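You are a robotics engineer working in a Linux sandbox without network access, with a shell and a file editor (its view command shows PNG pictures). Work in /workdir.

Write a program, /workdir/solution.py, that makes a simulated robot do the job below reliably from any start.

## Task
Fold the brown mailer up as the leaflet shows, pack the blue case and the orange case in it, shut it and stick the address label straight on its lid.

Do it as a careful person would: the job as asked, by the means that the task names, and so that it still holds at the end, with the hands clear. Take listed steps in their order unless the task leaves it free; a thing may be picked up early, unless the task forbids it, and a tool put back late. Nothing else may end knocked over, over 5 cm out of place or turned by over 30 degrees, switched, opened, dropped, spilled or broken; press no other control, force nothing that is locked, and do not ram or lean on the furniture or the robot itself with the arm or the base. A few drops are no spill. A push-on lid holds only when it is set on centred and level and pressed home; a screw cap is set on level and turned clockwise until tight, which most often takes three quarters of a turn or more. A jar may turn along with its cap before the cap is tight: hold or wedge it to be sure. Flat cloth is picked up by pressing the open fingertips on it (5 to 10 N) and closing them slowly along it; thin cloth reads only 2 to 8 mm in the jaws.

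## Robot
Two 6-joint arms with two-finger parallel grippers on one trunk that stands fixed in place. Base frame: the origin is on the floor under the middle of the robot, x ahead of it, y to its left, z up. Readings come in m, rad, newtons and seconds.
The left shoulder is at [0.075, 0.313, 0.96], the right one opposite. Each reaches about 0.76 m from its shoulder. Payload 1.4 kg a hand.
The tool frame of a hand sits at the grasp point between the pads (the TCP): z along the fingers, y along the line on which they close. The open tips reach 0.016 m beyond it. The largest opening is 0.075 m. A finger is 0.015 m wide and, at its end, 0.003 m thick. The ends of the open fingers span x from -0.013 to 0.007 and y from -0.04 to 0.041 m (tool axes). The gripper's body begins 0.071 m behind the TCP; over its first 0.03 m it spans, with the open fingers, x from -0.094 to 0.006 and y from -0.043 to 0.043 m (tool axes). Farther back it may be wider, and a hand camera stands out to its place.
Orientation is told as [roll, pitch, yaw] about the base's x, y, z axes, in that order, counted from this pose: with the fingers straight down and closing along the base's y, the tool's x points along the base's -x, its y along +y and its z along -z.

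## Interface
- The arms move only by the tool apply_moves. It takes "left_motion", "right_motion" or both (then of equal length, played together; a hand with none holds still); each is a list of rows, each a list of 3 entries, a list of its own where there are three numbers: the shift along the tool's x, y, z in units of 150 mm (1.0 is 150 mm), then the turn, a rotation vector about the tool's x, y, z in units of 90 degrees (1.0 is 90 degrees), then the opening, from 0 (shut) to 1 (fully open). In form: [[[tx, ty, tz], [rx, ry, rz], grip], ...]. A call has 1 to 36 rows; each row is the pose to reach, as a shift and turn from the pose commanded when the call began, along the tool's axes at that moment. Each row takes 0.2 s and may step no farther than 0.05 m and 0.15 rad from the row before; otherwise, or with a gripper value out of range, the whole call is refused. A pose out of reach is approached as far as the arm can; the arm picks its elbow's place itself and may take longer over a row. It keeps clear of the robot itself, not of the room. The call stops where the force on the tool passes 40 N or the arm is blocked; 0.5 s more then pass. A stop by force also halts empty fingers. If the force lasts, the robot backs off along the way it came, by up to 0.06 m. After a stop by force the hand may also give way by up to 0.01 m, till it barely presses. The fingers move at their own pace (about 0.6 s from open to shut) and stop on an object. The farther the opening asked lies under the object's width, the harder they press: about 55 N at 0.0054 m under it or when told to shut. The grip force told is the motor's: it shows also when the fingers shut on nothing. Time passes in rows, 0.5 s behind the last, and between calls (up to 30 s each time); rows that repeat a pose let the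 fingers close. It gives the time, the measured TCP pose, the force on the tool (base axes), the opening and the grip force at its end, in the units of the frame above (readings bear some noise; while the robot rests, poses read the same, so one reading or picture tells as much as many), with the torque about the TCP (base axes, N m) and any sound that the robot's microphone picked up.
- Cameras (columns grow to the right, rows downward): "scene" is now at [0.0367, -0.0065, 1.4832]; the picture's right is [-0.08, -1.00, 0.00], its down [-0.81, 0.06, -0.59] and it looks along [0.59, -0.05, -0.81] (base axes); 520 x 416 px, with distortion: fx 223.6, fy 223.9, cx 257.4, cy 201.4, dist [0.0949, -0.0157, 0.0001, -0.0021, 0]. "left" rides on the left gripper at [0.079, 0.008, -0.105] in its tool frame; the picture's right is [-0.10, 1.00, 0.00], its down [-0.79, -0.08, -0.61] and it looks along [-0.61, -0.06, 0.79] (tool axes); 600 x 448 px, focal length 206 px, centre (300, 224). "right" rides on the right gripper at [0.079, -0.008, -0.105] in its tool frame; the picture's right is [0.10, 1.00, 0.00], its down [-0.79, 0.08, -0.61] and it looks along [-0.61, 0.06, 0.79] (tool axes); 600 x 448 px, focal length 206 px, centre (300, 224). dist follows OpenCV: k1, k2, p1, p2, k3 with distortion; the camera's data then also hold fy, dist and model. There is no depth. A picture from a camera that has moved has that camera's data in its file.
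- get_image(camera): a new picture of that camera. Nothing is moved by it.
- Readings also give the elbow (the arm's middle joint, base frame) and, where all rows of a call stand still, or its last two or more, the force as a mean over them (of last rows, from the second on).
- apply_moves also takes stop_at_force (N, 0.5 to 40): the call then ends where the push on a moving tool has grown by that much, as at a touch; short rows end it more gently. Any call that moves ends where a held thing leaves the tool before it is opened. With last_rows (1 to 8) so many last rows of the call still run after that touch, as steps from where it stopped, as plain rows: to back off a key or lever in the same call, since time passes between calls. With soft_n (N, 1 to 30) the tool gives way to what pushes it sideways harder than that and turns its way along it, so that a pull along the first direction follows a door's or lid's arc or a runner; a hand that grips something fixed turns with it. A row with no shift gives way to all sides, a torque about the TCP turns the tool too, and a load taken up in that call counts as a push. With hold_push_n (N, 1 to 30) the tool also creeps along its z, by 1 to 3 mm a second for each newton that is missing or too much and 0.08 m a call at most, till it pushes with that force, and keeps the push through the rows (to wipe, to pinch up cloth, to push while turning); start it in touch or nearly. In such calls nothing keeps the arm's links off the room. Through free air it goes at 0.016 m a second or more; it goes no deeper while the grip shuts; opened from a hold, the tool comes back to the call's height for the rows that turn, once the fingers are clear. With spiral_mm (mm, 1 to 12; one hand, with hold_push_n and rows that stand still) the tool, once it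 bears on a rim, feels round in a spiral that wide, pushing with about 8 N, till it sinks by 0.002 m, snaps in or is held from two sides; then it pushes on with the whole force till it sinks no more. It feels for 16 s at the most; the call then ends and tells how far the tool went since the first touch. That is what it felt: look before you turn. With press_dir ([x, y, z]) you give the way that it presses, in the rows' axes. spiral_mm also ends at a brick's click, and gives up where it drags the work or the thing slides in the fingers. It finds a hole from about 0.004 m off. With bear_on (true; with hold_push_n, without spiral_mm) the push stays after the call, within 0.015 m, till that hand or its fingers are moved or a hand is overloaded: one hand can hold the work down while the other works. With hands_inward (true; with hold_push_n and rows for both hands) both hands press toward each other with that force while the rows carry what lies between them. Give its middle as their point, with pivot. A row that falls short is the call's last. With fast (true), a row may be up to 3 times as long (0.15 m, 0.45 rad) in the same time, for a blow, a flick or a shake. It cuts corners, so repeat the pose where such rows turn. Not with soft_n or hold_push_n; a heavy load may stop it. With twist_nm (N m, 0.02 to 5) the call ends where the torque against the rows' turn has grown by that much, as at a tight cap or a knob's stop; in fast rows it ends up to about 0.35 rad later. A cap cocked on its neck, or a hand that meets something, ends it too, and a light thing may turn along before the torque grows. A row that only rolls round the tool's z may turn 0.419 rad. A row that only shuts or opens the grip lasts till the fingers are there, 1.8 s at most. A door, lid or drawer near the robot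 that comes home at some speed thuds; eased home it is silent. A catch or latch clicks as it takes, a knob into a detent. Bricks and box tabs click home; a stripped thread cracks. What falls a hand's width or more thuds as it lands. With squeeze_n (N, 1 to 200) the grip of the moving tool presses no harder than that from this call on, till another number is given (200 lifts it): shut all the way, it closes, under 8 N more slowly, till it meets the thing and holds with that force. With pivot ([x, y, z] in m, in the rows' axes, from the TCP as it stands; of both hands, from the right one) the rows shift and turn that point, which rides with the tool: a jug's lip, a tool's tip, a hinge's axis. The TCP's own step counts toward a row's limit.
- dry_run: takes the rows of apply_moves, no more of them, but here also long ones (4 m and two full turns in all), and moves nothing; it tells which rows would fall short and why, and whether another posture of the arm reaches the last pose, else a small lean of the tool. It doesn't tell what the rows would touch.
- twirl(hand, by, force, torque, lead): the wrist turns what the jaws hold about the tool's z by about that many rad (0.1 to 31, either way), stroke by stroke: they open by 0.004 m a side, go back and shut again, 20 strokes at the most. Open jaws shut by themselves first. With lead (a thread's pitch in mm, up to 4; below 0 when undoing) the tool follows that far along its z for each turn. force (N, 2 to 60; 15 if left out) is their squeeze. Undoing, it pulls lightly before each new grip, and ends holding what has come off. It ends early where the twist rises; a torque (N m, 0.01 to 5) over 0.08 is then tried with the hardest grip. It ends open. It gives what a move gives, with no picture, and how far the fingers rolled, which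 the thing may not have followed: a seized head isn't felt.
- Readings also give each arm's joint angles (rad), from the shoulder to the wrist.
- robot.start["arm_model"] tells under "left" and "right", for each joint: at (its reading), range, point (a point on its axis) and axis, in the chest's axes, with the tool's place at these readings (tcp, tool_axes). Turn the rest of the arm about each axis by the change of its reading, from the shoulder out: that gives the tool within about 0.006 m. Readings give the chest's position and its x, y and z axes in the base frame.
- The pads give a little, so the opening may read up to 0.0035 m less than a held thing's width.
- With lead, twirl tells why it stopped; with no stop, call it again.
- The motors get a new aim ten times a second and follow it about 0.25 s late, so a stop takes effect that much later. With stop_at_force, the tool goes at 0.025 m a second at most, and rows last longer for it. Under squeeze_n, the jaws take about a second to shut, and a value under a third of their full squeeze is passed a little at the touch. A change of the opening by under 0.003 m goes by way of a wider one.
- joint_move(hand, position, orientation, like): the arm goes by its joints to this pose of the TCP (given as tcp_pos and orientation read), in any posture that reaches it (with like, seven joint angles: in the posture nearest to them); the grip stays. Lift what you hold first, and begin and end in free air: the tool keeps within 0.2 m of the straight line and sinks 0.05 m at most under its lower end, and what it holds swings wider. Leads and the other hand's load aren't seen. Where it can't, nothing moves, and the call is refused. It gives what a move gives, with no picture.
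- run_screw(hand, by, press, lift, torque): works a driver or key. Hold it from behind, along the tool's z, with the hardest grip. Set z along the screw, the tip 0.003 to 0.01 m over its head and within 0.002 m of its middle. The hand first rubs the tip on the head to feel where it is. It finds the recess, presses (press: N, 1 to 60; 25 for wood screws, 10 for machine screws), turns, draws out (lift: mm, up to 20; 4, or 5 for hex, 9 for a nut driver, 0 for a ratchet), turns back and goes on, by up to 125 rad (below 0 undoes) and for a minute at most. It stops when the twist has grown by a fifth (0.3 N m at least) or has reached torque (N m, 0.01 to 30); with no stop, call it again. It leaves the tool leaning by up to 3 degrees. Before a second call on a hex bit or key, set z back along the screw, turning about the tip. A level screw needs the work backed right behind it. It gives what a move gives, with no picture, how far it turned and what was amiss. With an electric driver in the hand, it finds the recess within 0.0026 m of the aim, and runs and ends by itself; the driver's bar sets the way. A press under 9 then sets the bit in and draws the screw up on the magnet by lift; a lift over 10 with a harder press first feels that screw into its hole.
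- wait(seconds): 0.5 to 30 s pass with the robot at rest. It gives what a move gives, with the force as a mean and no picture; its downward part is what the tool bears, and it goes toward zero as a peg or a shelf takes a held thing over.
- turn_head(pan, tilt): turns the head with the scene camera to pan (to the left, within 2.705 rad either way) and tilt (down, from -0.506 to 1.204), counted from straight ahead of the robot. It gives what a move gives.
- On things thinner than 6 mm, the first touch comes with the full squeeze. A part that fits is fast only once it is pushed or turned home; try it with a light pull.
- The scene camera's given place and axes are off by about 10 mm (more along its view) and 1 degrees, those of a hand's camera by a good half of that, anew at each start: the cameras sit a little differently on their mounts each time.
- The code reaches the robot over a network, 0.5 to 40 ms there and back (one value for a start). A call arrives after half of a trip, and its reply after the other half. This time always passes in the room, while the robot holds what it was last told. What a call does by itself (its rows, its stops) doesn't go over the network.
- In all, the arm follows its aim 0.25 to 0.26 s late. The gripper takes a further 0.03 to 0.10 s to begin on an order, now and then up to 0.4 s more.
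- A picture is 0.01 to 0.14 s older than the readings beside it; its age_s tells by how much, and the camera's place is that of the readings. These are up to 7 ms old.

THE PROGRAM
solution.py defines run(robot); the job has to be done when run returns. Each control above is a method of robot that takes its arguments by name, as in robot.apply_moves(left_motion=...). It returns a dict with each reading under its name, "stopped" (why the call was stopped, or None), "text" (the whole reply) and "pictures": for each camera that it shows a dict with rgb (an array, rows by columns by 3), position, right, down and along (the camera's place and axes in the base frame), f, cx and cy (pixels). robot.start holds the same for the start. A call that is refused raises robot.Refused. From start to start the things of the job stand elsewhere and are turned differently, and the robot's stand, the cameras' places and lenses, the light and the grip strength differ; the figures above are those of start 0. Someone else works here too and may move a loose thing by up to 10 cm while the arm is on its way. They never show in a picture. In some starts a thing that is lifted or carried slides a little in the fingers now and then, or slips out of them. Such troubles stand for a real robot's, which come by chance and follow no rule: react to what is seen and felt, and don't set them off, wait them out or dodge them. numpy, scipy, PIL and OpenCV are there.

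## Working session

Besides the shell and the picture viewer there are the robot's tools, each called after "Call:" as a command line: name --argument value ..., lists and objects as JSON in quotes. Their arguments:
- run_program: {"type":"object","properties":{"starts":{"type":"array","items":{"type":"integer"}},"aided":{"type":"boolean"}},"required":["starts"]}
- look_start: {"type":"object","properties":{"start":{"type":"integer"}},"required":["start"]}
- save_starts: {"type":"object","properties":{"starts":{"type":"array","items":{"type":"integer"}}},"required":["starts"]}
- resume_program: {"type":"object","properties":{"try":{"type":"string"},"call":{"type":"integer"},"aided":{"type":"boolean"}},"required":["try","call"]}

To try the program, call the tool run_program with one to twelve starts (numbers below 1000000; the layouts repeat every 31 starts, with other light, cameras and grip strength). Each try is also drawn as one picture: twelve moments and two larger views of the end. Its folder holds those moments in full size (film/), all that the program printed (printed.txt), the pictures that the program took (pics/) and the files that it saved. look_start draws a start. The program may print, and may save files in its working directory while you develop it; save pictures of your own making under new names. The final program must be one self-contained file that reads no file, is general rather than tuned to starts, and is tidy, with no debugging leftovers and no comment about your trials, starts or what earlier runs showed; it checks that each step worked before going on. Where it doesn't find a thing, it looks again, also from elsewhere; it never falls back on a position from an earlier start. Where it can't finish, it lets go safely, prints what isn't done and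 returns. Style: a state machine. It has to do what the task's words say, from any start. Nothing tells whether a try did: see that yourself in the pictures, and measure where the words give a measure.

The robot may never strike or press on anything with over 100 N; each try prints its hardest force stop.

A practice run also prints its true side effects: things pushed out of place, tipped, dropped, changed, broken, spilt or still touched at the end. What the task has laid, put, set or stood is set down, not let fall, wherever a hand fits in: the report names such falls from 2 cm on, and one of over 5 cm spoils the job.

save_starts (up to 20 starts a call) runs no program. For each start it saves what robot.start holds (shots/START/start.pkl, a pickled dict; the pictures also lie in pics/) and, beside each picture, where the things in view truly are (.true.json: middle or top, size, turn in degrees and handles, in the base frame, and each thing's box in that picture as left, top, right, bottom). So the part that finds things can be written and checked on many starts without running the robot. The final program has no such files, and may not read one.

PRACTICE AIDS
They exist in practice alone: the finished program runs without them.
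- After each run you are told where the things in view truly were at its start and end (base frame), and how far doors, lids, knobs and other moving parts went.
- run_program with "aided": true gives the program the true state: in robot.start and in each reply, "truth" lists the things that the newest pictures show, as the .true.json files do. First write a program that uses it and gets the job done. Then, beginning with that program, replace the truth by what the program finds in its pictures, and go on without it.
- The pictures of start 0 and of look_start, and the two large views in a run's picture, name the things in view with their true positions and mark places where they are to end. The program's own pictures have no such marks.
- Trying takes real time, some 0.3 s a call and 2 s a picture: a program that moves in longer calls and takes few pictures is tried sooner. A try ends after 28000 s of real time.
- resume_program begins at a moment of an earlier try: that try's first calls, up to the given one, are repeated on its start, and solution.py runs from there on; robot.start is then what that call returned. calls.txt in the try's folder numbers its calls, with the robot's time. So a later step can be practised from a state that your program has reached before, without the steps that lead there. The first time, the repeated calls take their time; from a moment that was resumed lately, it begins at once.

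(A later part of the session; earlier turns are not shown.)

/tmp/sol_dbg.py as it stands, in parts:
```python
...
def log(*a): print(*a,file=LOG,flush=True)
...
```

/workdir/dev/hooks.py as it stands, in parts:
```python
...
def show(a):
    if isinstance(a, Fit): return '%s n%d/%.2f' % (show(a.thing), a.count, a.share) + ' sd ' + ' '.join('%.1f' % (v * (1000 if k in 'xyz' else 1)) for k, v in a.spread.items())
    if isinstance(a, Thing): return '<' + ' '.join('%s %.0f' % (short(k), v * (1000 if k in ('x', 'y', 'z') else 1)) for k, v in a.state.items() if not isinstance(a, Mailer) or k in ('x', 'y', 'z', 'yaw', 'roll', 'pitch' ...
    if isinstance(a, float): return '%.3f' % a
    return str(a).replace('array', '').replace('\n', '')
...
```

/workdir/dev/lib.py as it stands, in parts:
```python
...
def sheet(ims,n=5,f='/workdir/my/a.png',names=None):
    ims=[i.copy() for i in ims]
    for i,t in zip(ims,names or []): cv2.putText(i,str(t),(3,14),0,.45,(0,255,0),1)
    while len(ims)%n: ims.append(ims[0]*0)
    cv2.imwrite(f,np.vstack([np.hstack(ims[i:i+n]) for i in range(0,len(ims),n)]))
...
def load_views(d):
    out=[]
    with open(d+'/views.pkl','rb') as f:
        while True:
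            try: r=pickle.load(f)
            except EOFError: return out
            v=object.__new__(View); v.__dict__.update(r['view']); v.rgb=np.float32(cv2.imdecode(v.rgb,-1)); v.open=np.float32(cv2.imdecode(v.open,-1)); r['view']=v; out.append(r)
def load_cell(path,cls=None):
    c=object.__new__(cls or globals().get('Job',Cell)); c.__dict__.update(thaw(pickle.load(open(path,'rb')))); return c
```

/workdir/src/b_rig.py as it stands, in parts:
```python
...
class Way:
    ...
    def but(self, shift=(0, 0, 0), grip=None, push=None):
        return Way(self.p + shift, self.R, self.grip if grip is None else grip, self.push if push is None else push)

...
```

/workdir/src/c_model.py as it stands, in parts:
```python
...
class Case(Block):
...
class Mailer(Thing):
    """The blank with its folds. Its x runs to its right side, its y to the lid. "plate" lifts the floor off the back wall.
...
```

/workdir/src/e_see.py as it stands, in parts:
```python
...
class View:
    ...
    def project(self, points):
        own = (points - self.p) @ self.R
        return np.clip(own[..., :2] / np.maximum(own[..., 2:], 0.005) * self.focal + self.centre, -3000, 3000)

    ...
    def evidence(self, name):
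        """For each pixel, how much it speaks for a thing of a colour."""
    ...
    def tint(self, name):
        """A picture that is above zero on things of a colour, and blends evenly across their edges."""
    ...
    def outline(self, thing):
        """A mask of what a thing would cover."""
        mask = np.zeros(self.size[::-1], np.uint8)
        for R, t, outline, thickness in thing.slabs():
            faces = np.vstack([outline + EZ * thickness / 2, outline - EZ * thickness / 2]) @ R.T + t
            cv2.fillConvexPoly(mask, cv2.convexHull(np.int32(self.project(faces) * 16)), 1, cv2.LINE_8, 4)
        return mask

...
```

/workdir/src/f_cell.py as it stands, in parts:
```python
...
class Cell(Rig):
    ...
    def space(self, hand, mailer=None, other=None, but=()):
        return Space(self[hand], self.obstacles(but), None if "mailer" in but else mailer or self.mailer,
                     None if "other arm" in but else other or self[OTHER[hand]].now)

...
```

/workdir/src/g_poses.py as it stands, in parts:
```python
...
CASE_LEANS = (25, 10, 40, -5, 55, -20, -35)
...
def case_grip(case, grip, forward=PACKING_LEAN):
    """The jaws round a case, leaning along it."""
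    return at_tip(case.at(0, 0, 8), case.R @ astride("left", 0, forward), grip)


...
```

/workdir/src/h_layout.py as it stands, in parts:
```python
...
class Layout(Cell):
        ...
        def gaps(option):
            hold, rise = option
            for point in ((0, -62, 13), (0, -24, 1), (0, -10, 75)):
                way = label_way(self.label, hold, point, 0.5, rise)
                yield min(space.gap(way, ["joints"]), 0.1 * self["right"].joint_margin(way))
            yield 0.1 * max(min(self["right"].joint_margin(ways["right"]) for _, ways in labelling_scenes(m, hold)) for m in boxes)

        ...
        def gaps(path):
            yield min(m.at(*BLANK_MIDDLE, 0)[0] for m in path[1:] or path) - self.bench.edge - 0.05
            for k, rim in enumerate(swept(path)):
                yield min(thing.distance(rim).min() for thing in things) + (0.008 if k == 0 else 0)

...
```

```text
truly, at the start (base frame, m): brown mailer middle [0.465, 0.047, 0.741], turned -126.0 degrees; blue case middle [0.493, 0.319, 0.748], turned 154.0 degrees; brown mailer inside top [0.468, 0.044, 0.743], turned -126.0 degrees; orange case middle [0.668, 0.281, 0.748], turned -102.0 degrees; address label middle [0.542, -0.262, 0.815], turned -116.0 degrees; brown mailer right inner wall middle [0.364, -0.093, 0.741], turned to -0.0 degrees (shut 90.0, open 0.0); brown mailer right wall top middle [0.382, -0.068, 0.741], turned to -0.0 degrees (shut 90.0, open 0.0); brown mailer right outer wall middle [0.4, -0.043, 0.741], turned to -0.0 degrees (shut 90.0, open 0.0); brown mailer right front ear middle [0.344, 0.009, 0.741], turned to -0.0 degrees (shut 90.0, open 0.0); brown mailer left front ear middle [0.463, 0.173, 0.741], turned to -0.0 degrees (shut 90.0, open 0.0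); brown mailer front wall middle [0.403, 0.092, 0.741], turned to 0.0 degrees (shut 90.0, open 0.0); brown mailer right back ear middle [0.467, -0.08, 0.741], turned to 0.0 degrees (shut 90.0, open 0.0); brown mailer left outer wall middle [0.53, 0.137, 0.741], turned to -0.0 degrees (shut 90.0, open 0.0); brown mailer left wall top middle [0.548, 0.162, 0.741], turned to -0.0 degrees (shut 90.0, open 0.0); brown mailer right lid wing middle [0.535, -0.117, 0.741], turned to 0.0 degrees (shut 90.0, open 0.0); brown mailer left inner wall middle [0.566, 0.186, 0.741], turned to -0.0 degrees (shut 90.0, open 0.0)
truly, at the end (base frame, m): brown mailer middle [0.477, 0.121, 0.741], turned -92.0 degrees; blue case middle [0.473, 0.088, 0.751], turned 90.0 degrees; brown mailer inside top [0.481, 0.12, 0.743], turned -92.0 degrees; orange case middle [0.482, 0.149, 0.751], turned -90.0 degrees; address label middle [0.542, -0.262, 0.815], turned -116.0 degrees; yellow lead middle [0.413, 0.512, 0.743]; green lead middle [0.497, 0.512, 0.743]; yellow plug middle [0.39, 0.638, 0.747], turned 5.0 degrees; brown mailer left wall top middle [0.481, 0.201, 0.797], turned to 79.6 degrees (shut 90.0, open 0.0); brown mailer left front ear middle [0.448, 0.202, 0.771], turned to 89.8 degrees (shut 90.0, open 0.0); brown mailer left lid wing middle [0.48, 0.189, 0.806], turned to 99.9 degrees (shut 90.0, open 0.0); brown mailer tuck flap middle [0.429, 0.123, 0.863], turned to -6.2 degrees (shut 90.0, open 0.0); yellow plug middle [0.436, 0.638, 0.747], turned 1.0 degrees; brown mailer left outer wall middle [0.481, 0.204, 0.769], turned to 89.5 degrees (shut 90.0, open 0.0); brown mailer left inner wall middle [0.48, 0.197, 0.771], turned to 99.5 degrees (shut 90.0, open 0.0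); green plug middle [0.474, 0.638, 0.747], turned 177.0 degrees
truly, parts that move: brown mailer right inner wall turns from 90 (shut) to 0 (open) degrees: -0 at the start, -0 to 111 on the way, 100.7 at the end; brown mailer right wall top turns from 90 (shut) to 0 (open) degrees: -0 at the start, -0.1 to 83.6 on the way, 78.4 at the end; brown mailer right outer wall turns from 90 (shut) to 0 (open) degrees: -0 at the start, -1.6 to 91 on the way, 89.6 at the end; brown mailer right front ear turns from 90 (shut) to 0 (open) degrees: -0 at the start, -0 to 151.7 on the way, 89.8 at the end; brown mailer left front ear turns from 90 (shut) to 0 (open) degrees: -0 at the start, -0.9 to 151.6 on the way, 89.8 at the end; brown mailer front wall turns from 90 (shut) to 0 (open) degrees: 0 at the start, -3.7 to 86.2 on the way, 80.9 at the end; brown mailer right back ear turns from 90 (shut) to 0 (open) degrees: 0 at the start, -4.8 to 154.4 on the way, 89.4 at the end; brown mailer left outer wall turns from 90 (shut) to 0 (open) degrees: -0 at the start, -0 to 90.5 on the way, 89.5 at the end
Stopped, as the lid doesn't stay shut. Not done: lid, label.

start 32: the program ran to its end; ended at 839 s after 441 calls; force stops 0; side effects: none; picture: runs/107_start32/film.png
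truly, at the start (base frame, m): brown mailer middle [0.378, 0.051, 0.741], turned -121.0 degrees; blue case middle [0.606, 0.287, 0.748], turned -146.0 degrees; brown mailer inside top [0.381, 0.049, 0.743], turned -121.0 degrees; orange case middle [0.436, 0.377, 0.748], turned -43.0 degrees; address label middle [0.479, -0.222, 0.815], turned -105.0 degrees; brown mailer right front ear middle [0.261, 0.004, 0.741], turned to -0.0 degrees (shut 90.0, open 0.0); brown mailer right wall top middle [0.304, -0.07, 0.741], turned to -0.0 degrees (shut 90.0, open 0.0); brown mailer right outer wall middle [0.32, -0.044, 0.741], turned to -0.0 degrees (shut 90.0, open 0.0); brown mailer right inner wall middle [0.288, -0.096, 0.741], turned to -0.0 degrees (shut 90.0, open 0.0); brown mailer left front ear middle [0.367, 0.177, 0.741], turned to -0.0 degrees (shut 90.0, open 0.0); brown mailer right back ear middle [0.39, -0.075, 0.741], turned to 0.0 degrees (shut 90.0, open 0.0); brown mailer front wall middle [0.313, 0.091, 0.741], turned to 0.0 degrees (shut 90.0, open 0.0); brown mailer left inner wall middle [0.468, 0.197, 0.741], turned to -0.0 degrees (shut 90.0, open 0.0); brown mailer left wall top middle [0.452, 0.172, 0.741], turned to -0.0 degrees (shut 90.0, open 0.0); brown mailer left outer wall middle [0.436, 0.146, 0.741], turned to -0.0 degrees (shut 90.0, open 0.0); brown mailer back wall middle [0.444, 0.011, 0.741], turned to -0.0 degrees (shut 90.0, open 0.0)
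truly, at the end (base frame, m): brown mailer middle [0.466, 0.066, 0.741], turned -79.0 degrees; address label middle [0.471, 0.048, 0.796], turned -79.0 degrees; yellow lead middle [0.313, 0.562, 0.743]; green lead middle [0.397, 0.562, 0.743]; green knurled adaptor middle [0.46, -0.625, 0.767], turned -90.0 degrees; brown mailer left wall top middle [0.452, 0.145, 0.797], turned to 80.2 degrees (shut 90.0, open 0.0); yellow plug middle [0.336, 0.688, 0.747], turned 1.0 degrees; brown mailer left front ear middle [0.42, 0.139, 0.77], turned to 89.8 degrees (shut 90.0, open 0.0); green plug middle [0.374, 0.688, 0.747], turned 178.0 degrees; label feeder middle [0.526, -0.234, 0.777], turned -105.0 degrees; brown mailer left outer wall middle [0.451, 0.149, 0.769], turned to 89.6 degrees (shut 90.0, open 0.0); brown mailer left inner wall middle [0.452, 0.142, 0.771], turned to 99.0 degrees (shut 90.0, open 0.0); green plug middle [0.42, 0.688, 0.747], turned 1.0 degrees; fittings board middle [0.55, -0.655, 0.748], turned -90.0 degrees; brown mailer lid middle [0.467, 0.067, 0.794], turned to 91.4 degrees (shut 90.0, open 0.0); brown mailer front wall middle [0.414, 0.057, 0.768], turned to 81.3 degrees (shut 90.0, open 0.0)
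truly, parts that move: brown mailer right front ear turns from 90 (shut) to 0 (open) degrees: -0 at the start, -0 to 158.9 on the way, 89.8 at the end; brown mailer right wall top turns from 90 (shut) to 0 (open) degrees: -0 at the start, -0 to 85.4 on the way, 79.2 at the end; brown mailer right outer wall turns from 90 (shut) to 0 (open) degrees: -0 at the start, -1.7 to 91.4 on the way, 89.6 at the end; brown mailer right inner wall turns from 90 (shut) to 0 (open) degrees: -0 at the start, -0 to 111 on the way, 99.9 at the end; brown mailer left front ear turns from 90 (shut) to 0 (open) degrees: -0 at the start, -1.4 to 154.7 on the way, 89.8 at the end; brown mailer right back ear turns from 90 (shut) to 0 (open) degrees: 0 at the start, -5.2 to 155.2 on the way, 89.4 at the end; brown mailer front wall turns from 90 (shut) to 0 (open) degrees: 0 at the start, -5.8 to 85.8 on the way, 81.3 at the end; brown mailer left inner wall turns from 90 (shut) to 0 (open) degrees: -0 at the start, -4.3 to 110.7 on the way, 99 at the end

start 33: the program ran to its end; ended at 839 s after 444 calls; force stops 1, the hardest at 40 N; side effects: none; picture: runs/107_start33/film.png
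truly, at the start (base frame, m): brown mailer middle [0.382, 0.059, 0.741], turned -106.0 degrees; blue case middle [0.427, 0.284, 0.748], turned 76.0 degrees; brown mailer inside top [0.385, 0.058, 0.743], turned -106.0 degrees; orange case middle [0.24, 0.157, 0.748], turned -120.0 degrees; address label middle [0.509, -0.315, 0.815], turned -77.0 degrees; brown mailer left front ear middle [0.337, 0.178, 0.741], turned to -0.0 degrees (shut 90.0, open 0.0); brown mailer left wall top middle [0.421, 0.196, 0.741], turned to -0.0 degrees (shut 90.0, open 0.0); brown mailer left inner wall middle [0.429, 0.224, 0.741], turned to -0.0 degrees (shut 90.0, open 0.0); brown mailer left outer wall middle [0.413, 0.166, 0.741], turned to -0.0 degrees (shut 90.0, open 0.0); brown mailer front wall middle [0.308, 0.081, 0.741], turned to 0.0 degrees (shut 90.0, open 0.0); brown mailer right front ear middle [0.281, -0.017, 0.741], turned to -0.0 degrees (shut 90.0, open 0.0); brown mailer right inner wall middle [0.334, -0.106, 0.741], turned to -0.0 degrees (shut 90.0, open 0.0); brown mailer right wall top middle [0.342, -0.077, 0.741], turned to -0.0 degrees (shut 90.0, open 0.0); brown mailer left back ear middle [0.482, 0.136, 0.741], turned to 0.0 degrees (shut 90.0, open 0.0); brown mailer right outer wall middle [0.351, -0.047, 0.741], turned to -0.0 degrees (shut 90.0, open 0.0); brown mailer right back ear middle [0.426, -0.059, 0.741], turned to 0.0 degrees (shut 90.0, open 0.0)
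truly, at the end (base frame, m): brown mailer middle [0.465, 0.073, 0.741], turned -81.0 degrees; address label middle [0.472, 0.053, 0.796], turned -82.0 degrees; yellow lead middle [0.263, 0.462, 0.743]; green lead middle [0.347, 0.462, 0.743]; yellow plug middle [0.286, 0.588, 0.747], turned 1.0 degrees; green plug middle [0.324, 0.588, 0.747], turned 178.0 degrees; yellow plug middle [0.24, 0.588, 0.747], turned 5.0 degrees; green plug middle [0.37, 0.588, 0.747], turned 1.0 degrees; label feeder middle [0.556, -0.305, 0.777], turned -77.0 degrees; brown mailer left wall top middle [0.453, 0.152, 0.797], turned to 85.4 degrees (shut 90.0, open 0.0); brown mailer left front ear middle [0.422, 0.147, 0.77], turned to 89.8 degrees (shut 90.0, open 0.0); brown mailer left outer wall middle [0.453, 0.155, 0.769], turned to 89.5 degrees (shut 90.0, open 0.0); brown mailer left inner wall middle [0.454, 0.148, 0.77], turned to 93.8 degrees (shut 90.0, open 0.0); green knurled adaptor middle [0.41, -0.725, 0.767], turned -90.0 degrees; brown mailer lid middle [0.466, 0.073, 0.794], turned to 91.4 degrees (shut 90.0, open 0.0); brown mailer front wall middle [0.413, 0.065, 0.768], turned to 82.0 degrees (shut 90.0, open 0.0)
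truly, parts that move: brown mailer left front ear turns from 90 (shut) to 0 (open) degrees: -0 at the start, -0.9 to 154.8 on the way, 89.8 at the end; brown mailer left wall top turns from 90 (shut) to 0 (open) degrees: -0 at the start, -2 to 91.1 on the way, 85.4 at the end; brown mailer left inner wall turns from 90 (shut) to 0 (open) degrees: -0 at the start, -2.8 to 109.8 on the way, 93.8 at the end; brown mailer left outer wall turns from 90 (shut) to 0 (open) degrees: -0 at the start, -0 to 90.5 on the way, 89.5 at the end; brown mailer front wall turns from 90 (shut) to 0 (open) degrees: 0 at the start, -3.7 to 89.9 on the way, 82 at the end; brown mailer right front ear turns from 90 (shut) to 0 (open) degrees: -0 at the start, -0 to 155.1 on the way, 89.6 at the end; brown mailer right inner wall turns from 90 (shut) to 0 (open) degrees: -0 at the start, -0 to 108.9 on the way, 97.7 at the end; brown mailer right wall top turns from 90 (shut) to 0 (open) degrees: -0 at the start, -0 to 87.8 on the way, 81.5 at the end

start 34: the program ran to its end; ended at 203 s after 100 calls; force stops 0; side effects: none; picture: runs/107_start34/film.png
truly, at the start (base frame, m): brown mailer middle [0.417, -0.071, 0.741], turned -56.0 degrees; blue case middle [0.37, 0.2, 0.748], turned -42.0 degrees; brown mailer inside top [0.421, -0.068, 0.743], turned -56.0 degrees; orange case middle [0.567, 0.16, 0.748], turned 106.0 degrees; address label middle [0.553, -0.394, 0.815], turned -61.0 degrees; brown mailer front wall middle [0.354, -0.113, 0.741], turned to 0.0 degrees (shut 90.0, open 0.0); brown mailer left front ear middle [0.298, -0.028, 0.741], turned to -0.0 degrees (shut 90.0, open 0.0); brown mailer right front ear middle [0.411, -0.197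, 0.741], turned to -0.0 degrees (shut 90.0, open 0.0); brown mailer left outer wall middle [0.356, 0.022, 0.741], turned to -0.0 degrees (shut 90.0, open 0.0); brown mailer left inner wall middle [0.322, 0.072, 0.741], turned to -0.0 degrees (shut 90.0, open 0.0); brown mailer left wall top middle [0.338, 0.047, 0.741], turned to -0.0 degrees (shut 90.0, open 0.0); brown mailer right outer wall middle [0.479, -0.163, 0.741], turned to -0.0 degrees (shut 90.0, open 0.0); brown mailer right wall top middle [0.496, -0.189, 0.741], turned to -0.0 degrees (shut 90.0, open 0.0); brown mailer back wall middle [0.481, -0.028, 0.741], turned to -0.0 degrees (shut 90.0, open 0.0); brown mailer left back ear middle [0.424, 0.056, 0.741], turned to 0.0 degrees (shut 90.0, open 0.0); brown mailer right inner wall middle [0.513, -0.214, 0.741], turned to -0.0 degrees (shut 90.0, open 0.0)
truly, at the end (base frame, m): brown mailer middle [0.417, -0.071, 0.741], turned -56.0 degrees; blue case middle [0.516, 0.261, 0.748], turned -89.0 degrees; brown mailer inside top [0.421, -0.068, 0.743], turned -56.0 degrees; orange case middle [0.567, 0.16, 0.748], turned 106.0 degrees; address label middle [0.553, -0.394, 0.815], turned -61.0 degrees; yellow lead middle [0.363, 0.412, 0.743]; yellow plug middle [0.34, 0.538, 0.747], turned 5.0 degrees; yellow plug middle [0.386, 0.538, 0.747], turned 1.0 degrees; green lead middle [0.447, 0.412, 0.743]; green plug middle [0.424, 0.538, 0.747], turned 177.0 degrees; green plug middle [0.47, 0.538, 0.747], turned 1.0 degrees; brown mailer right front ear middle [0.411, -0.197, 0.741], turned to -0.0 degrees (shut 90.0, open 0.0); label feeder middle [0.595, -0.371, 0.777], turned -61.0 degrees; brown mailer right inner wall middle [0.513, -0.214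, 0.741], turned to -0.0 degrees (shut 90.0, open 0.0); brown mailer right wall top middle [0.496, -0.189, 0.741], turned to -0.0 degrees (shut 90.0, open 0.0); brown mailer front wall middle [0.354, -0.113, 0.741], turned to 0.0 degrees (shut 90.0, open 0.0)
truly, parts that move: brown mailer front wall turns from 90 (shut) to 0 (open) degrees: 0 at the start, 0 to 0 on the way, 0 at the end; brown mailer left front ear turns from 90 (shut) to 0 (open) degrees: -0 at the start, -0 to -0 on the way, -0 at the end; brown mailer right front ear turns from 90 (shut) to 0 (open) degrees: -0 at the start, -0 to -0 on the way, -0 at the end; brown mailer left outer wall turns from 90 (shut) to 0 (open) degrees: -0 at the start, -0 to -0 on the way, -0 at the end; brown mailer left inner wall turns from 90 (shut) to 0 (open) degrees: -0 at the start, -0 to -0 on the way, -0 at the end; brown mailer left wall top turns from 90 (shut) to 0 (open) degrees: -0 at the start, -0 to -0 on the way, -0 at the end; brown mailer right outer wall turns from 90 (shut) to 0 (open) degrees: -0 at the start, -0 to -0 on the way, -0 at the end; brown mailer right wall top turns from 90 (shut) to 0 (open) degrees: -0 at the start, -0 to -0 on the way, -0 at the end
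Stopped, as the orange case is out of reach. Not done: left side, right side, blue case, orange case, lid, label.

start 35: the program ran to its end; ended at 188 s after 95 calls; force stops 0; side effects: none; picture: runs/107_start35/film.png
truly, at the start (base frame, m): brown mailer middle [0.353, 0.104, 0.741], turned -111.0 degrees; blue case middle [0.313, 0.351, 0.748], turned -69.0 degrees; brown mailer inside top [0.356, 0.102, 0.743], turned -111.0 degrees; orange case middle [0.542, 0.278, 0.748], turned -74.0 degrees; address label middle [0.406, -0.263, 0.815], turned -56.0 degrees; brown mailer right front ear middle [0.246, 0.036, 0.741], turned to -0.0 degrees (shut 90.0, open 0.0); brown mailer right wall top middle [0.302, -0.029, 0.741], turned to -0.0 degrees (shut 90.0, open 0.0); brown mailer right outer wall middle [0.313, 0.0, 0.741], turned to -0.0 degrees (shut 90.0, open 0.0); brown mailer right inner wall middle [0.291, -0.057, 0.741], turned to -0.0 degrees (shut 90.0, open 0.0); brown mailer right back ear middle [0.387, -0.018, 0.741], turned to 0.0 degrees (shut 90.0, open 0.0); brown mailer front wall middle [0.281, 0.131, 0.741], turned to 0.0 degrees (shut 90.0, open 0.0); brown mailer back wall middle [0.425, 0.076, 0.741], turned to -0.0 degrees (shut 90.0, open 0.0); brown mailer left front ear middle [0.318, 0.225, 0.741], turned to -0.0 degrees (shut 90.0, open 0.0); brown mailer right lid wing middle [0.462, -0.037, 0.741], turned to 0.0 degrees (shut 90.0, open 0.0); brown mailer left inner wall middle [0.414, 0.264, 0.741], turned to -0.0 degrees (shut 90.0, open 0.0); brown mailer left wall top middle [0.403, 0.236, 0.741], turned to -0.0 degrees (shut 90.0, open 0.0)
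truly, at the end (base frame, m): brown mailer middle [0.353, 0.104, 0.741], turned -111.0 degrees; blue case middle [0.474, 0.396, 0.748], turned -91.0 degrees; brown mailer inside top [0.356, 0.102, 0.743], turned -111.0 degrees; orange case middle [0.542, 0.278, 0.748], turned -74.0 degrees; address label middle [0.406, -0.263, 0.815], turned -56.0 degrees; yellow lead middle [0.313, 0.562, 0.743]; green lead middle [0.397, 0.562, 0.743]; brown mailer left inner wall middle [0.414, 0.264, 0.741], turned to -0.0 degrees (shut 90.0, open 0.0); brown mailer left front ear middle [0.318, 0.225, 0.741], turned to -0.0 degrees (shut 90.0, open 0.0); brown mailer left wall top middle [0.403, 0.236, 0.741], turned to -0.0 degrees (shut 90.0, open 0.0); label feeder middle [0.446, -0.237, 0.777], turned -56.0 degrees; brown mailer left outer wall middle [0.392, 0.207, 0.741], turned to -0.0 degrees (shut 90.0, open 0.0); green knurled adaptor middle [0.46, -0.625, 0.767], turned -90.0 degrees; yellow plug middle [0.29, 0.688, 0.747], turned 5.0 degrees; yellow plug middle [0.336, 0.688, 0.747], turned 1.0 degrees; green plug middle [0.374, 0.688, 0.747], turned 177.0 degrees
truly, parts that move: brown mailer right front ear turns from 90 (shut) to 0 (open) degrees: -0 at the start, -0 to -0 on the way, -0 at the end; brown mailer right wall top turns from 90 (shut) to 0 (open) degrees: -0 at the start, -0 to -0 on the way, -0 at the end; brown mailer right outer wall turns from 90 (shut) to 0 (open) degrees: -0 at the start, -0 to -0 on the way, -0 at the end; brown mailer right inner wall turns from 90 (shut) to 0 (open) degrees: -0 at the start, -0 to -0 on the way, -0 at the end; brown mailer right back ear turns from 90 (shut) to 0 (open) degrees: 0 at the start, 0 to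 0 on the way, 0 at the end; brown mailer front wall turns from 90 (shut) to 0 (open) degrees: 0 at the start, 0 to 0 on the way, 0 at the end; brown mailer back wall turns from 90 (shut) to 0 (open) degrees: -0 at the start, -0 to -0 on the way, -0 at the end; brown mailer left front ear turns from 90 (shut) to 0 (open) degrees: -0 at the start, -0 to -0 on the way, -0 at the end
Stopped, as the orange case is out of reach. Not done: left side, right side, blue case, orange case, lid, label.

start 37: the program ran to its end; ended at 986 s after 508 calls; force stops 0; side effects: none; picture: runs/107_start37/film.png
truly, at the start (base frame, m): brown mailer middle [0.394, 0.131, 0.741], turned -153.0 degrees; blue case middle [0.527, 0.323, 0.748], turned -1.0 degrees; brown mailer inside top [0.396, 0.128, 0.743], turned -153.0 degrees; orange case middle [0.42, 0.329, 0.748], turned -82.0 degrees; address label middle [0.481, -0.253, 0.815], turned -62.0 degrees; brown mailer front wall middle [0.359, 0.199, 0.741], turned to 0.0 degrees (shut 90.0, open 0.0); brown mailer right inner wall middle [0.242, 0.052, 0.741], turned to -0.0 degrees (shut 90.0, open 0.0); brown mailer right back ear middle [0.339, 0.017, 0.741], turned to 0.0 degrees (shut 90.0, open 0.0); brown mailer right wall top middle [0.268, 0.066, 0.741], turned to -0.0 degrees (shut 90.0, open 0.0); brown mailer right outer wall middle [0.296, 0.08, 0.741], turned to -0.0 degrees (shut 90.0, open 0.0); brown mailer right front ear middle [0.27, 0.151, 0.741], turned to -0.0 degrees (shut 90.0, open 0.0); brown mailer right lid wing middle [0.383, -0.047, 0.741], turned to 0.0 degrees (shut 90.0, open 0.0); brown mailer left front ear middle [0.45, 0.245, 0.741], turned to -0.0 degrees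 (shut 90.0, open 0.0); brown mailer back wall middle [0.43, 0.063, 0.741], turned to -0.0 degrees (shut 90.0, open 0.0); brown mailer left outer wall middle [0.493, 0.182, 0.741], turned to -0.0 degrees (shut 90.0, open 0.0); brown mailer lid middle [0.465, -0.004, 0.741], turned to -0.0 degrees (shut 90.0, open 0.0)
truly, at the end (base frame, m): brown mailer middle [0.472, 0.166, 0.741], turned -95.0 degrees; blue case middle [0.465, 0.131, 0.751], turned -94.0 degrees; brown mailer inside top [0.476, 0.166, 0.743], turned -95.0 degrees; orange case middle [0.469, 0.191, 0.751], turned -94.0 degrees; address label middle [0.481, -0.253, 0.815], turned -62.0 degrees; yellow lead middle [0.263, 0.562, 0.743]; green lead middle [0.347, 0.562, 0.743]; brown mailer tuck flap middle [0.426, 0.17, 0.863], turned to -5.0 degrees (shut 90.0, open 0.0); brown mailer left wall top middle [0.479, 0.246, 0.797], turned to 82.9 degrees (shut 90.0, open 0.0); brown mailer left front ear middle [0.447, 0.249, 0.77], turned to 89.6 degrees (shut 90.0, open 0.0); brown mailer left lid wing middle [0.481, 0.234, 0.806], turned to 99.6 degrees (shut 90.0, open 0.0); green knurled adaptor middle [0.41, -0.625, 0.767], turned -90.0 degrees; brown mailer left outer wall middle [0.48, 0.249, 0.769], turned to 89.5 degrees (shut 90.0, open 0.0); brown mailer left inner wall middle [0.479, 0.242, 0.771], turned to 96.2 degrees (shut 90.0, open 0.0); brown mailer front wall middle [0.419, 0.171, 0.768], turned to 81.8 degrees (shut 90.0, open 0.0); brown mailer lid middle [0.485, 0.165, 0.822], turned to 61.2 degrees (shut 90.0, open 0.0)
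truly, parts that move: brown mailer front wall turns from 90 (shut) to 0 (open) degrees: 0 at the start, -3 to 86.7 on the way, 81.8 at the end; brown mailer right inner wall turns from 90 (shut) to 0 (open) degrees: -0 at the start, -0 to 111.4 on the way, 99.2 at the end; brown mailer right back ear turns from 90 (shut) to 0 (open) degrees: 0 at the start, -4.3 to 157.3 on the way, 89.4 at the end; brown mailer right wall top turns from 90 (shut) to 0 (open) degrees: -0 at the start, -0 to 86.3 on the way, 79.9 at the end; brown mailer right outer wall turns from 90 (shut) to 0 (open) degrees: -0 at the start, -2.2 to 91.2 on the way, 89.5 at the end; brown mailer right front ear turns from 90 (shut) to 0 (open) degrees: -0 at the start, -0 to 154.3 on the way, 89.5 at the end; brown mailer right lid wing turns from 90 (shut) to 0 (open) degrees: 0 at the start, -0.1 to 154.7 on the way, 91.9 at the end; brown mailer left front ear turns from 90 (shut) to 0 (open) degrees: -0 at the start, -1.5 to 153.9 on the way, 89.6 at the end
Stopped, as the lid doesn't stay shut. Not done: lid, label.
```

```bash
cd /workdir; ./trb 107 | cut -c1-150; grep -h NEAR runs/107_*/log.txt | awk '{$1="";print}' | sed -E 's/-?[0-9]+/N/g' | sort | uniq -c; grep -H "station closing" runs/107_*/log.txt | awk '{print $1,$6,$8,$10,$12}' | sed 's/runs.107_start//; s/.log.txt://' | paste - - -
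```

```text
== 31:  940 GAVE UP  940 DONE back 89 flap -6 front 81 lbe 89 lfe 90 li 100 lo 90 lt 80 lw 100 lid 58 rbe 89 rfe 90 ri 101 ro 90 rt 78 rw 100  
 825 "the lid doesnt stay shut" [check_lid
 862 "the lid doesnt stay shut" [check_lid
 900 "the lid doesnt stay shut" [check_lid
 940 "the lid doesnt stay shut" [check_lid
== 32:  839 DONE back 91 flap 88 front 81 lbe 89 lfe 90 li 99 lo 90 lt 80 lw 100 lid 91 rbe 89 rfe 90 ri 100 ro 90 rt 79 rw 92  label [18.6  1.5 55. ]
== 33:  839 DONE back 91 flap 88 front 82 lbe 89 lfe 90 li 94 lo 90 lt 85 lw 100 lid 91 rbe 89 rfe 90 ri 98 ro 90 rt 82 rw 100  label [20.8  3.8 55. ]
== 34:  203 GAVE UP  203 DONE   
 159 Slippedwhat the left hand held has slipped out [clear_cases, move_case, go, 
 180 the orange case is out of reach [clear_cases, move_case, pull_case
 189 the orange case is out of reach [clear_cases, move_case, pull_case
 197 the orange case is out of reach [clear_cases, move_case, pull_case
== 35:  188 GAVE UP  188 DONE   
 158 the orange case is out of reach [clear_cases, move_case, pull_case
 167 the orange case is out of reach [clear_cases, move_case, pull_case
 174 the orange case is out of reach [clear_cases, move_case, pull_case
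 182 the orange case is out of reach [clear_cases, move_case, pull_case
== 36: 1031 GAVE UP 1031 DONE back 91 flap 16 front 82 lbe 89 lfe 90 li 99 lo 90 lt 80 lw 99 lid 50 rbe 89 rfe 90 ri 101 ro 90 rt 78 rw 100  
 159 Slippedwhat the left hand held has slipped out [clear_cases, move_case, go, 
 615 Slippedwhat the left hand held has slipped out [pack, pack_case, go, 
 654 Slippedwhat the left hand held has slipped out [pack, pack_case, go, 
 920 "the lid doesnt stay shut" [check_lid
 954 "the lid doesnt stay shut" [check_lid
 987 "the mailer doesnt look as it should" [check_lid, measure
1031 "the lid doesnt stay shut" [check_lid
== 37:  986 GAVE UP  986 DONE back 86 flap -5 front 82 lbe 89 lfe 90 li 96 lo 90 lt 83 lw 100 lid 62 rbe 89 rfe 90 ri 99 ro 90 rt 80 rw 92  
 880 "the lid doesnt stay shut" [check_lid
 918 "the lid doesnt stay shut" [check_lid
 952 "the lid doesnt stay shut" [check_lid
 986 "the lid doesnt stay shut" [check_lid
== 42:  906 DONE back 91 flap 88 front 82 lbe 89 lfe 90 li 96 lo 90 lt 84 lw 99 lid 91 rbe 89 rfe 90 ri 99 ro 90 rt 80 rw 92  label [17.9  2.  55. ] t
== 53:  867 DONE back 91 flap 88 front 82 lbe 89 lfe 90 li 95 lo 90 lt 84 lw 100 lid 91 rbe 89 rfe 90 ri 97 ro 90 rt 82 rw 100  label [17.5  0.7 55. ]
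== 55:  804 DONE back 91 flap 88 front 81 lbe 89 lfe 90 li 98 lo 90 lt 81 lw 99 lid 91 rbe 89 rfe 90 ri 100 ro 90 rt 80 rw 94  label [18.6  1.1 55. ] 
 474 Movedthe blue case has been moved [pack, pack_case, take_case, check_case
== 56:  574 GAVE UP  574 DONE back 83 front 82 lbe 89 lfe 89 li 94 lo 89 lt 85 rbe 89 rfe 89 ri 100 ro 90 rt 79  
 538 Movedthe orange case has been moved [pack, pack_case, take_case, check_case
 549 Movedthe orange case has been moved [pack, pack_case, take_case, check_case
 559 Movedthe orange case has been moved [pack, pack_case, take_case, check_case
 569 Movedthe orange case has been moved [pack, pack_case, take_case, check_case
== 57:  826 DONE back 91 flap 88 front 82 lbe 89 lfe 90 li 96 lo 90 lt 83 lw 99 lid 91 rbe 89 rfe 90 ri 99 ro 90 rt 80 rw 100  label [17.6  1.7 55. ] 
      1  NEAR go right {'feeder': N}
      1  NEAR hold_front right {'feeder': N}
      1  NEAR press_lid right {'feeder': N}
31 455 60 -78> 18	31 455 60 -78> 18	32 455 60 -78> 18
32 455 60 -78> 18	33 455 60 -78> 18	33 455 60 -78> 18
34 470 10 -71> 16	35 440 60 -71> 17	36 455 60 -78> 19
36 455 60 -78> 19	37 440 85 -85> 20	37 440 85 -85> 20
42 455 60 -78> 18	42 455 60 -78> 18	53 455 60 -78> 18
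53 455 60 -78> 18	55 455 60 -78> 18	55 455 60 -78> 18
56 440 60 -78> 20	56 440 60 -78> 20	57 455 60 -78> 18
57 455 60 -78> 18		
```

```bash
cd /workdir; awk '/STATE bend_flap/{c=1} c' runs/107_start31/log.txt | sed -E 's/ at <.*cpu.*//' | sed -n 1,52p | cut -c1-150
```

```text
 669 STATE bend_flap #383
 674   fit n380/0.85 m 3 -1 -0 1d back 84(85) lid 1(1) flap 11(6)
 676   .hold_flap r(-7 62 165) lag(-1 -1 -1) g60.4  | m 3 -1 -0 1d
 678   .shut r(-7 53 165) lag(-1 2 1) g6.5 flap 13 lid 6 | m 3 -1 -0 1d
 679   .shut r(-8 51 164) lag(-2 -1 0) g2.2 flap 18 | m 4 2 -0 -0d
 680   .hold_flap r(-7 50 163) lag(-1 -2 -1) g2.2  | m 4 2 -0 -0d
 682   .bend_flap r(-6 69 160) lag(-0 -4 1) g2.2 flap 42 lid -0 | m 4 2 3 1d t3
 683   .bend_flap r(-7 84 152) lag(-1 -1 1) g2.2 flap 71 | m 4 3 9 1d t10
 684   .bend_flap r(-7 89 146) lag(-1 -1 2) g2.2 flap 92 | m 4 3 11 1d t12
 685   .bend_flap r(-7 92 142) lag(-1 -1 2) g2.2 flap 108 | m 4 4 12 1d t13
 691   .bend_flap r(-6 59 159) lag(0 1 1) g2.2 back 82 flap 61 | m 3 2 1 1d
 691   .ease r(-7 58 159) lag(-1 0 1) g2.2  | m 3 2 -0 -0d
 692   .let_go r(-7 57 159) lag(-1 -1 1) g59.5  | m 3 2 -0 -0d
 693   .let_go r(41 17 188) lag(-2 1 1) g59.5  | m 3 2 -0 -0d
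 699   fit n442/0.89 m 2 -1 -0 -0d back 82(82) lid 1(2) flap 56(61)
 699 STATE tuck_lid #400
 703   fit n413/0.90 m 2 -1 -0 -0d back 82(82) lid 2(2) flap 57(61)
 704   .tuck_lid l(-11 78 179) lag(1 -1 -3) g74.8  | m 2 -1 -0 -0d
 705   .tuck_lid l(-12 62 166) lag(-0 1 -5) g74.8 flap 76 lid 9 | m 2 -1 -0 -0d
 707   .tuck_lid l(-13 46 144) lag(-1 -4 -7) g67.9 back 85 flap 100 lid 12 | m 2 -1 -0 -0d
 708   .tuck_lid l(-12 41 139) lag(-0 -1 -1) g48.7 flap 114 | m 2 -1 -0 -0d
 709   .tuck_lid l(-12 36 139) lag(0 -3 8) g27.1 flap 117 lid 9 | m 2 -0 -0 -0d
 709   .tuck_lid l(-11 34 139) lag(1 -4 13) g23.8 lid 11 | m 2 -0 -0 -0d
 711   .tuck_lid l(-11 11 129) lag(1 -5 10) g24.5 lid 29 | m 2 -0 -0 -0d
 712   .tuck_lid l(-10 -5 110) lag(2 -10 0) g26.8 flap 109 lid 50 | m 4 7 -0 -2d
 714   .tuck_lid l(-12 -16 91) lag(0 -10 -6) g30.3 flap 89 lid 67 | m 3 10 -0 -2d
 715   .tuck_lid l(-9 -16 87) lag(3 -3 3) g34.3 flap 86 | m 4 12 -0 -2d
 716   .tuck_lid l(-6 -18 86) lag(6 3 9) g36.1 flap 82 | m 4 12 -0 -2d
 717   .tuck_lid l(-9 -25 71) lag(3 -1 4) g45.3 flap 65 lid 79 | m 4 12 -0 -2d
 723   .meet_lid r(46 -19 79) lag(1 -3 4) g0.0 flap 56 lid 82 | m 5 13 -0 -2d
 725   .tuck_lid l(-32 -40 124) lag(-0 -2 -3) g67.7  | m 5 13 -0 -2d
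 729   .go l(-377 -106 242) lag(-1 1 -2) g74.3 back 89 flap 48 | m 4 12 -0 -2d
 729 STATE press_lid #418
 730   .press_lid r(47 -22 61) lag(2 -3 5) g0.0 flap 9 lid 90 | m 5 13 -0 -2d
 732   .press_lid r(47 -25 61) lag(2 2 5) g0.0  | m 4 12 -0 -2d
 743   .ease r(46 -23 64) lag(1 4 7) g0.0  | m 4 12 -0 -2d
 744   .lift_off r(46 -25 108) lag(1 2 2) g0.0 flap 24 lid 61 | m 4 12 -0 -2d
 749 STATE check_lid #424
 749   fit n352/0.87 m 2 -1 -0 0d back 91(90)
 749 peer room 30
 752   .go l(-85 0 124) lag(-1 -3 -4) g74.3 lid 54 | m 2 -1 -0 0d
 752   fit n198/0.79 m 1 -1 1 -1d z -1() back 89(90) lid 56(54)
 756 STATE press_lid #428
 762   .meet_lid r(48 -25 88) lag(3 -14 -12) g0.1 lid 70 | m 2 -1 -0 0d
 764   .press_lid r(50 -30 57) lag(5 -11 0) g0.1 flap -23 lid 92 | m 2 -1 -0 0d
 766   .press_lid r(49 -32 57) lag(4 -5 1) g0.1  | m 2 -1 -0 0d
 777   .ease r(46 -28 61) lag(1 -1 4) g0.1 flap -13 | m 2 -1 -0 0d
 778   .lift_off r(45 -25 107) lag(0 2 1) g0.1 flap -6 lid 59 | m 2 -1 -0 0d
 783 STATE check_lid #436
 783   fit n351/0.89 m 2 -2 -0 -1d back 91(90)
 783 peer room 30
 786   .go l(-84 0 124) lag(0 -3 -4) g74.3 lid 57 | m 2 -2 -0 -1d
```

```bash
cd /workdir; for s in 32 36 37; do echo == $s; awk '/STATE tuck_lid/{c=1} /STATE press_lid/{exit} c' runs/107_start$s/log.txt | sed -E 's/ at <(x [0-9]+ y [-0-9]+ yaw [-0-9]+).*cpu.*/ \1/; s/.tuck_lid //' | cut -c6-120; done
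```

```text
== 32
STATE#372 x 472 y 71 yaw -78
  fit n412/0.82 m 6 1 -0 0d back 84(82) lid -2(1) flap 50(60)
  l(-12 81 179) lag(-0 1 -4) g75.2  | m 6 1 -0 0d
  l(-13 65 167) lag(-1 2 -4) g75.1 flap 74 lid 9 | m 6 1 -0 0d
  l(-15 52 146) lag(-3 1 -5) g67.8 flap 97 lid 12 | m 6 1 -0 0d
  l(-13 47 142) lag(-1 4 1) g48.3 back 84 flap 112 lid 10 | m 6 1 -0 0d
  l(-13 42 139) lag(-1 1 8) g27.7 flap 117 | m 6 1 -0 0d
  l(-13 39 139) lag(-1 1 13) g24.9  | m 6 2 -0 0d
  l(-13 24 135) lag(-1 8 16) g24.8 lid 20 | m 6 2 -0 0d
  l(-10 1 118) lag(2 -4 8) g24.2 lid 42 | m 6 2 -0 0d
  l(-11 -10 97) lag(1 -4 -0) g27.7 flap 100 lid 63 | m 6 11 -0 -3d
  l(-12 -18 78) lag(0 -5 -6) g34.2 flap 88 lid 76 | m 6 12 -0 -3d
  l(-12 -18 75) lag(0 3 -2) g35.5  | m 6 12 -0 -3d
  l(-12 -16 68) lag(-0 7 2) g45.0 lid 80 | m 6 12 -0 -3d
  .meet_lid r(47 -20 72) lag(2 -3 -3) g0.1 lid 87 | m 6 12 -0 -3d
  l(-32 -38 125) lag(-0 0 -1) g67.7  | m 4 -5 -0 -1d
== 36
STATE#437 x 470 y 67 yaw -80
  fit n451/0.88 m 0 0 -0 1d back 81(82) lid 3(1) flap 48(60)
  l(-12 78 183) lag(-0 -2 0) g75.0  | m 0 0 -0 1d
  l(-13 62 169) lag(-1 -1 -2) g75.0 flap 72 lid 8 | m 0 0 -0 1d
  l(-14 48 148) lag(-2 -3 -3) g67.9 flap 94 lid 11 | m 0 0 -0 1d
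  l(-13 44 143) lag(-1 1 2) g48.5 flap 107 lid 8 | m 0 0 -0 1d
  l(-13 42 142) lag(-1 2 11) g27.9 flap 113 | m 0 0 -0 1d
  l(-12 42 141) lag(-0 4 15) g23.3 flap 117 | m 0 0 -0 1d
  l(-13 24 137) lag(-1 7 18) g23.2 lid 20 | m 0 0 -0 1d
  l(-10 2 118) lag(2 -3 8) g22.7 back 83 lid 44 | m 0 5 -0 -1d
  l(-12 -13 98) lag(0 -6 1) g28.0 flap 96 lid 63 | m 0 11 -0 -2d
  l(-12 -19 86) lag(0 -6 2) g34.3 flap 84 lid 70 | m 0 11 -0 -2d
  l(-10 -20 85) lag(2 1 8) g36.2  | m 0 11 -0 -2d
  l(-8 -20 80) lag(4 3 14) g45.6 flap 80 | m 1 12 -0 -1d
  .meet_lid r(41 -6 93) lag(-4 11 18) g0.0  | m 1 12 -0 -1d
  l(-32 -41 129) lag(-0 -2 3) g67.4 back 88 flap 62 lid 79 | m 1 12 -0 -1d
  .go l(-379 -105 246) lag(-2 -1 2) g75.2 back 90 flap 52 | m 1 12 -0 -1d
== 37
STATE#417 x 466 y 99 yaw -84
  fit n418/0.84 m -3 2 -0 0d back 83(82) lid 1(1) flap 56(61)
  l(-10 77 180) lag(2 -2 -2) g74.5  | m -3 2 -0 0d
  l(-11 62 167) lag(1 1 -4) g74.4 flap 76 lid 8 | m -3 2 -0 0d
  l(-13 49 145) lag(-1 -1 -6) g67.6 flap 99 lid 14 | m -3 2 -0 0d
  l(-11 44 140) lag(1 2 -0) g48.4 flap 112 lid 11 | m -3 2 -0 0d
  l(-11 39 139) lag(1 -0 8) g27.7 flap 117 | m -3 2 -0 0d
  l(-10 36 139) lag(2 -2 13) g24.6  | m -3 2 -0 0d
  l(-10 16 132) lag(2 0 13) g24.6 lid 26 | m -3 2 -0 0d
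  l(-10 -5 109) lag(2 -9 -0) g22.4 flap 103 lid 56 | m -2 13 -0 0d
  l(-11 -17 90) lag(1 -11 -7) g26.9 flap 87 lid 71 | m -2 14 -0 0d
  l(-9 -16 86) lag(3 -3 2) g34.9 flap 82 | m -1 15 -0 -1d
  l(-7 -18 85) lag(5 3 8) g36.6  | m -1 15 -0 -1d
  l(-8 -24 73) lag(4 -1 6) g45.3 flap 64 lid 80 | m -1 15 -0 -1d
  .meet_lid r(44 -15 82) lag(-1 2 7) g0.0 flap 55 lid 84 | m -1 15 -0 -1d
  l(-31 -40 125) lag(1 -2 -1) g67.3  | m -1 15 -0 -1d
  .go l(-336 -131 247) lag(-0 1 3) g73.5 back 84 | m -1 15 -0 -1d
```

```bash
cd /workdir; for s in 34 35; do echo == $s; awk '/STATE clear_cases/{c=1} /STATE review/{n++} n==2{exit} c' runs/107_start$s/log.txt | grep -v "^ *[0-9]* *\." | sed -E 's/ at <.*cpu.*//; s/ sd .*//' | cut -c6-130; done; echo == 56;  awk '/STATE pack/{c=1} /STATE review_box/{exit} c' runs/107_start56/log.txt | sed -E 's/ at <.*cpu.*//; s/ sd .*//' | cut -c6-150; grep parking runs/107_start56/log.txt
```

```text
== 34
STATE clear_cases #53
  fit n253/0.88 m 3 -3 -0 -0d
case blue filled 0.36 <x 369 y 204 yaw 141> n46/0.79
case orange filled 0.13 <x 522 y 135 yaw 9> n14/0.24
case orange filled 0.13 <x 522 y 135 yaw 8> n14/0.24
case orange filled 0.35 <x 564 y 164 yaw 107> n30/0.52
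slide path <x 415 yaw 290 y -45> room 11
parking blue <x 518 y 265 yaw -90> room 25
case blue filled 0.46 <x 370 y 203 yaw 139> n51/0.88
   >> stopped in row 11 (left hand): the held thing left the tool; the commanded pose is now the measured one
TROUBLE Slipped('what the left hand held has slipped out') [('clear_cases', 1944), ('move_case', 1802), ('go', 951), ('run', 
STATE review_blank #65
STATE clear_cases #67
  fit n254/0.88 m 3 -3 -0 -0d
case blue filled 0.36 <x 412 y 210 yaw 125> n36/0.62
case orange filled 0.14 <x 522 y 135 yaw 9> n14/0.24
case orange filled 0.13 <x 522 y 135 yaw 8> n14/0.24
case orange filled 0.36 <x 564 y 164 yaw 107> n29/0.50
slide path <x 415 y -45 yaw 290> room 11
parking blue <x 518 y 265 yaw -90> room 25
case blue filled 0.46 <x 411 y 209 yaw 123> n47/0.81
pull orange <x 564 y 164 yaw 107> <x 536 y 154 yaw 107> room -13
TROUBLE Trouble('the orange case is out of reach') [('clear_cases', 1944), ('move_case', 1796), ('pull_case', 1767)] 
== 35
STATE clear_cases #54
  fit n251/0.88 m 3 0 -0 -0d
case blue filled 0.42 <x 314 y 354 yaw 110> n47/0.81
case orange filled 0.16 <x 501 y 256 yaw 7> n15/0.26
case orange filled 0.16 <x 501 y 257 yaw 7> n13/0.22
case orange filled 0.30 <x 542 y 279 yaw 107> n37/0.64
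slide path <x 370 yaw 276 y 55> room 20
parking blue <x 473 y 400 yaw -90> room 25
case blue filled 0.45 <x 311 y 354 yaw 111> n58/1.00
pull orange <x 542 y 279 yaw 107> <x 512 y 280 yaw 107> room -18
TROUBLE Trouble('the orange case is out of reach') [('clear_cases', 1944), ('move_case', 1796), ('pull_case', 1767)] 
STATE review_blank #69
STATE clear_cases #71
  fit n252/0.89 m 3 0 -0 -0d
case blue filled 0.46 <x 476 y 399 yaw 89> n46/0.79
case orange filled 0.16 <x 501 y 256 yaw 7> n14/0.24
case orange filled 0.16 <x 501 y 257 yaw 7> n14/0.24
case orange filled 0.27 <x 542 y 280 yaw 107> n38/0.66
slide path <x 370 y 55 yaw 276> room 20
pull orange <x 542 y 280 yaw 107> <x 482 y 283 yaw 107> room -16
TROUBLE Trouble('the orange case is out of reach') [('clear_cases', 1944), ('move_case', 1796), ('pull_case', 1767)] 
== 56
STATE pack #279
  fit n395/0.86 m 4 -3 -0 0d back 84(83) lid 1(1)
in box blue filled 0.00 at 54 -83 -30
belief-truth  brow 3 4 -0.0 blue 1 4 0.5 oran -7 -8 -27.5 addr 5 2 1.0
in box orange filled 0.00 at 54 -83 -30
belief-truth  brow 3 4 -0.0 blue 1 4 0.5 oran -7 -8 -27.5 addr 5 2 1.0
case blue filled 0.48 <x 455 y 472 yaw 90> n46/0.79
case orange filled 0.24 <x 599 y 386 yaw 63> n19/0.33
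case orange filled 0.43 <x 604 y 396 yaw 90> n29/0.54
TROUBLE Moved('the orange case has been moved') [('pack', 2301), ('pack_case', 1811), ('take_case', 1781), ('check_case', 1738)] back 83 front 82
 118 parking blue <x 458 y 475 yaw -90> room 20
 170 parking orange <x 608 y 400 yaw -90> room 25
```

```bash
cd /workdir; cat > /tmp/a.py <<'E'
exec(open('/workdir/dev/lib.py').read())
ims=[]
for s,n in ((34,-1),(35,-1),(56,-1)):
    V=[r for r in load_views('runs/107_start%d'%s) if r['camera']=='scene']; r=V[n]; v=r['view']
    t=r['truth']['orange case']; case=Case(x=t['centre'][0],y=t['centre'][1],yaw=t['yaw']); u=np.int32(v.project(case.middle))
    crop=lambda a: cv2.resize(a[u[1]-25:u[1]+35,u[0]-30:u[0]+50],None,fx=4,fy=4,interpolation=cv2.INTER_NEAREST)
    ims+=[crop(np.uint8(v.rgb[...,::-1].clip(0,255))), crop(np.uint8(np.dstack([(v.tint('orange')*6+100).clip(0,255)]*3))), crop(np.uint8(np.dstack([v.evidence('orange')*255]*3)))]
    mask=v.outline(case)>0; m=Mailer(**r['belief']); mm=cv2.erode(v.outline(m),np.ones((3,3),np.uint8))>0
    rg=np.log((v.rgb[...,0]+4)/(v.rgb[...,1]+4)); 
    print(s,'warmth %.2f'%v.warmth,'thr %.2f'%(0.4*v.warmth+0.33),'case rg',np.percentile(rg[mask],[50,70,90]).round(2).tolist(),'card rg',np.percentile(rg[mm],[10,50,90,99]).round(2).tolist())
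    if s<40:
        c=load_cell('runs/107_start%d/at_review_blank.pkl'%s); print(c.bench.edge,{k:show(x) for k,x in c.cases.items()})
        for turn in (0,180):
            for f in CASE_LEANS:
                k=c.cases['orange'].but(yaw=c.cases['orange']['yaw']+turn); w=case_grip(k,0.9,f)
                print(' ',turn,f,{n:round(g*1000) for n,g in c.space('left',but=('orange','other arm')).gaps(w).items() if g<0.008 and n!='table'},end='')
            print()
sheet(ims,3)
E
python /tmp/a.py
```

```text
34 warmth 0.09 thr 0.37 case rg [0.15, 0.28, 0.45] card rg [0.09, 0.1, 0.11, 0.11]
0.2980000000000002 {'orange': '<x 562 y 163 yaw 107>', 'blue': '<x 516 y 264 yaw 90>'}
  0 25 {'joints': -240, 'bench': -4}  0 10 {'joints': -207, 'bench': -1}  0 40 {'joints': -280, 'bench': 2}  0 -5 {'joints': -183, 'bench': -3}  0 55 {'joints': -324, 'bench': -7}  0 -20 {'joints': -171, 'bench': -5}  0 -35 {'joints': -175, 'bench': 2}
  180 25 {'bench': -6}  180 10 {'bench': -1}  180 40 {'bench': -3}  180 -5 {'joints': -72, 'bench': -2}  180 55 {'bench': 2}  180 -20 {'joints': -160, 'bench': 1}  180 -35 {'joints': -240, 'bench': 2}
35 warmth 0.20 thr 0.41 case rg [0.23, 0.34, 0.55] card rg [0.14, 0.15, 0.16, 0.16]
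0.25300000000000017 {'orange': '<x 542 y 279 yaw 107>', 'blue': '<x 476 y 399 yaw 89>'}
  0 25 {'joints': -318, 'bench': -4}  0 10 {'joints': -296, 'bench': -3}  0 40 {'joints': -343, 'bench': -3}  0 -5 {'joints': -279, 'bench': -4}  0 55 {'joints': -370, 'bench': -18}  0 -20 {'joints': -271, 'bench': -11}  0 -35 {'joints': -275, 'bench': -3}
  180 25 {'bench': -6}  180 10 {'bench': -3}  180 40 {'bench': -5}  180 -5 {'joints': -22, 'bench': -3}  180 55 {'bench': -3, 'left outer': -14, 'left top': -13, 'left inner': -10}  180 -20 {'joints': -116, 'bench': -3}  180 -35 {'joints': -201, 'bench': -3}
56 warmth 0.06 thr 0.35 case rg [0.17, 0.35, 0.49] card rg [0.1, 0.12, 0.14, 0.17]
```

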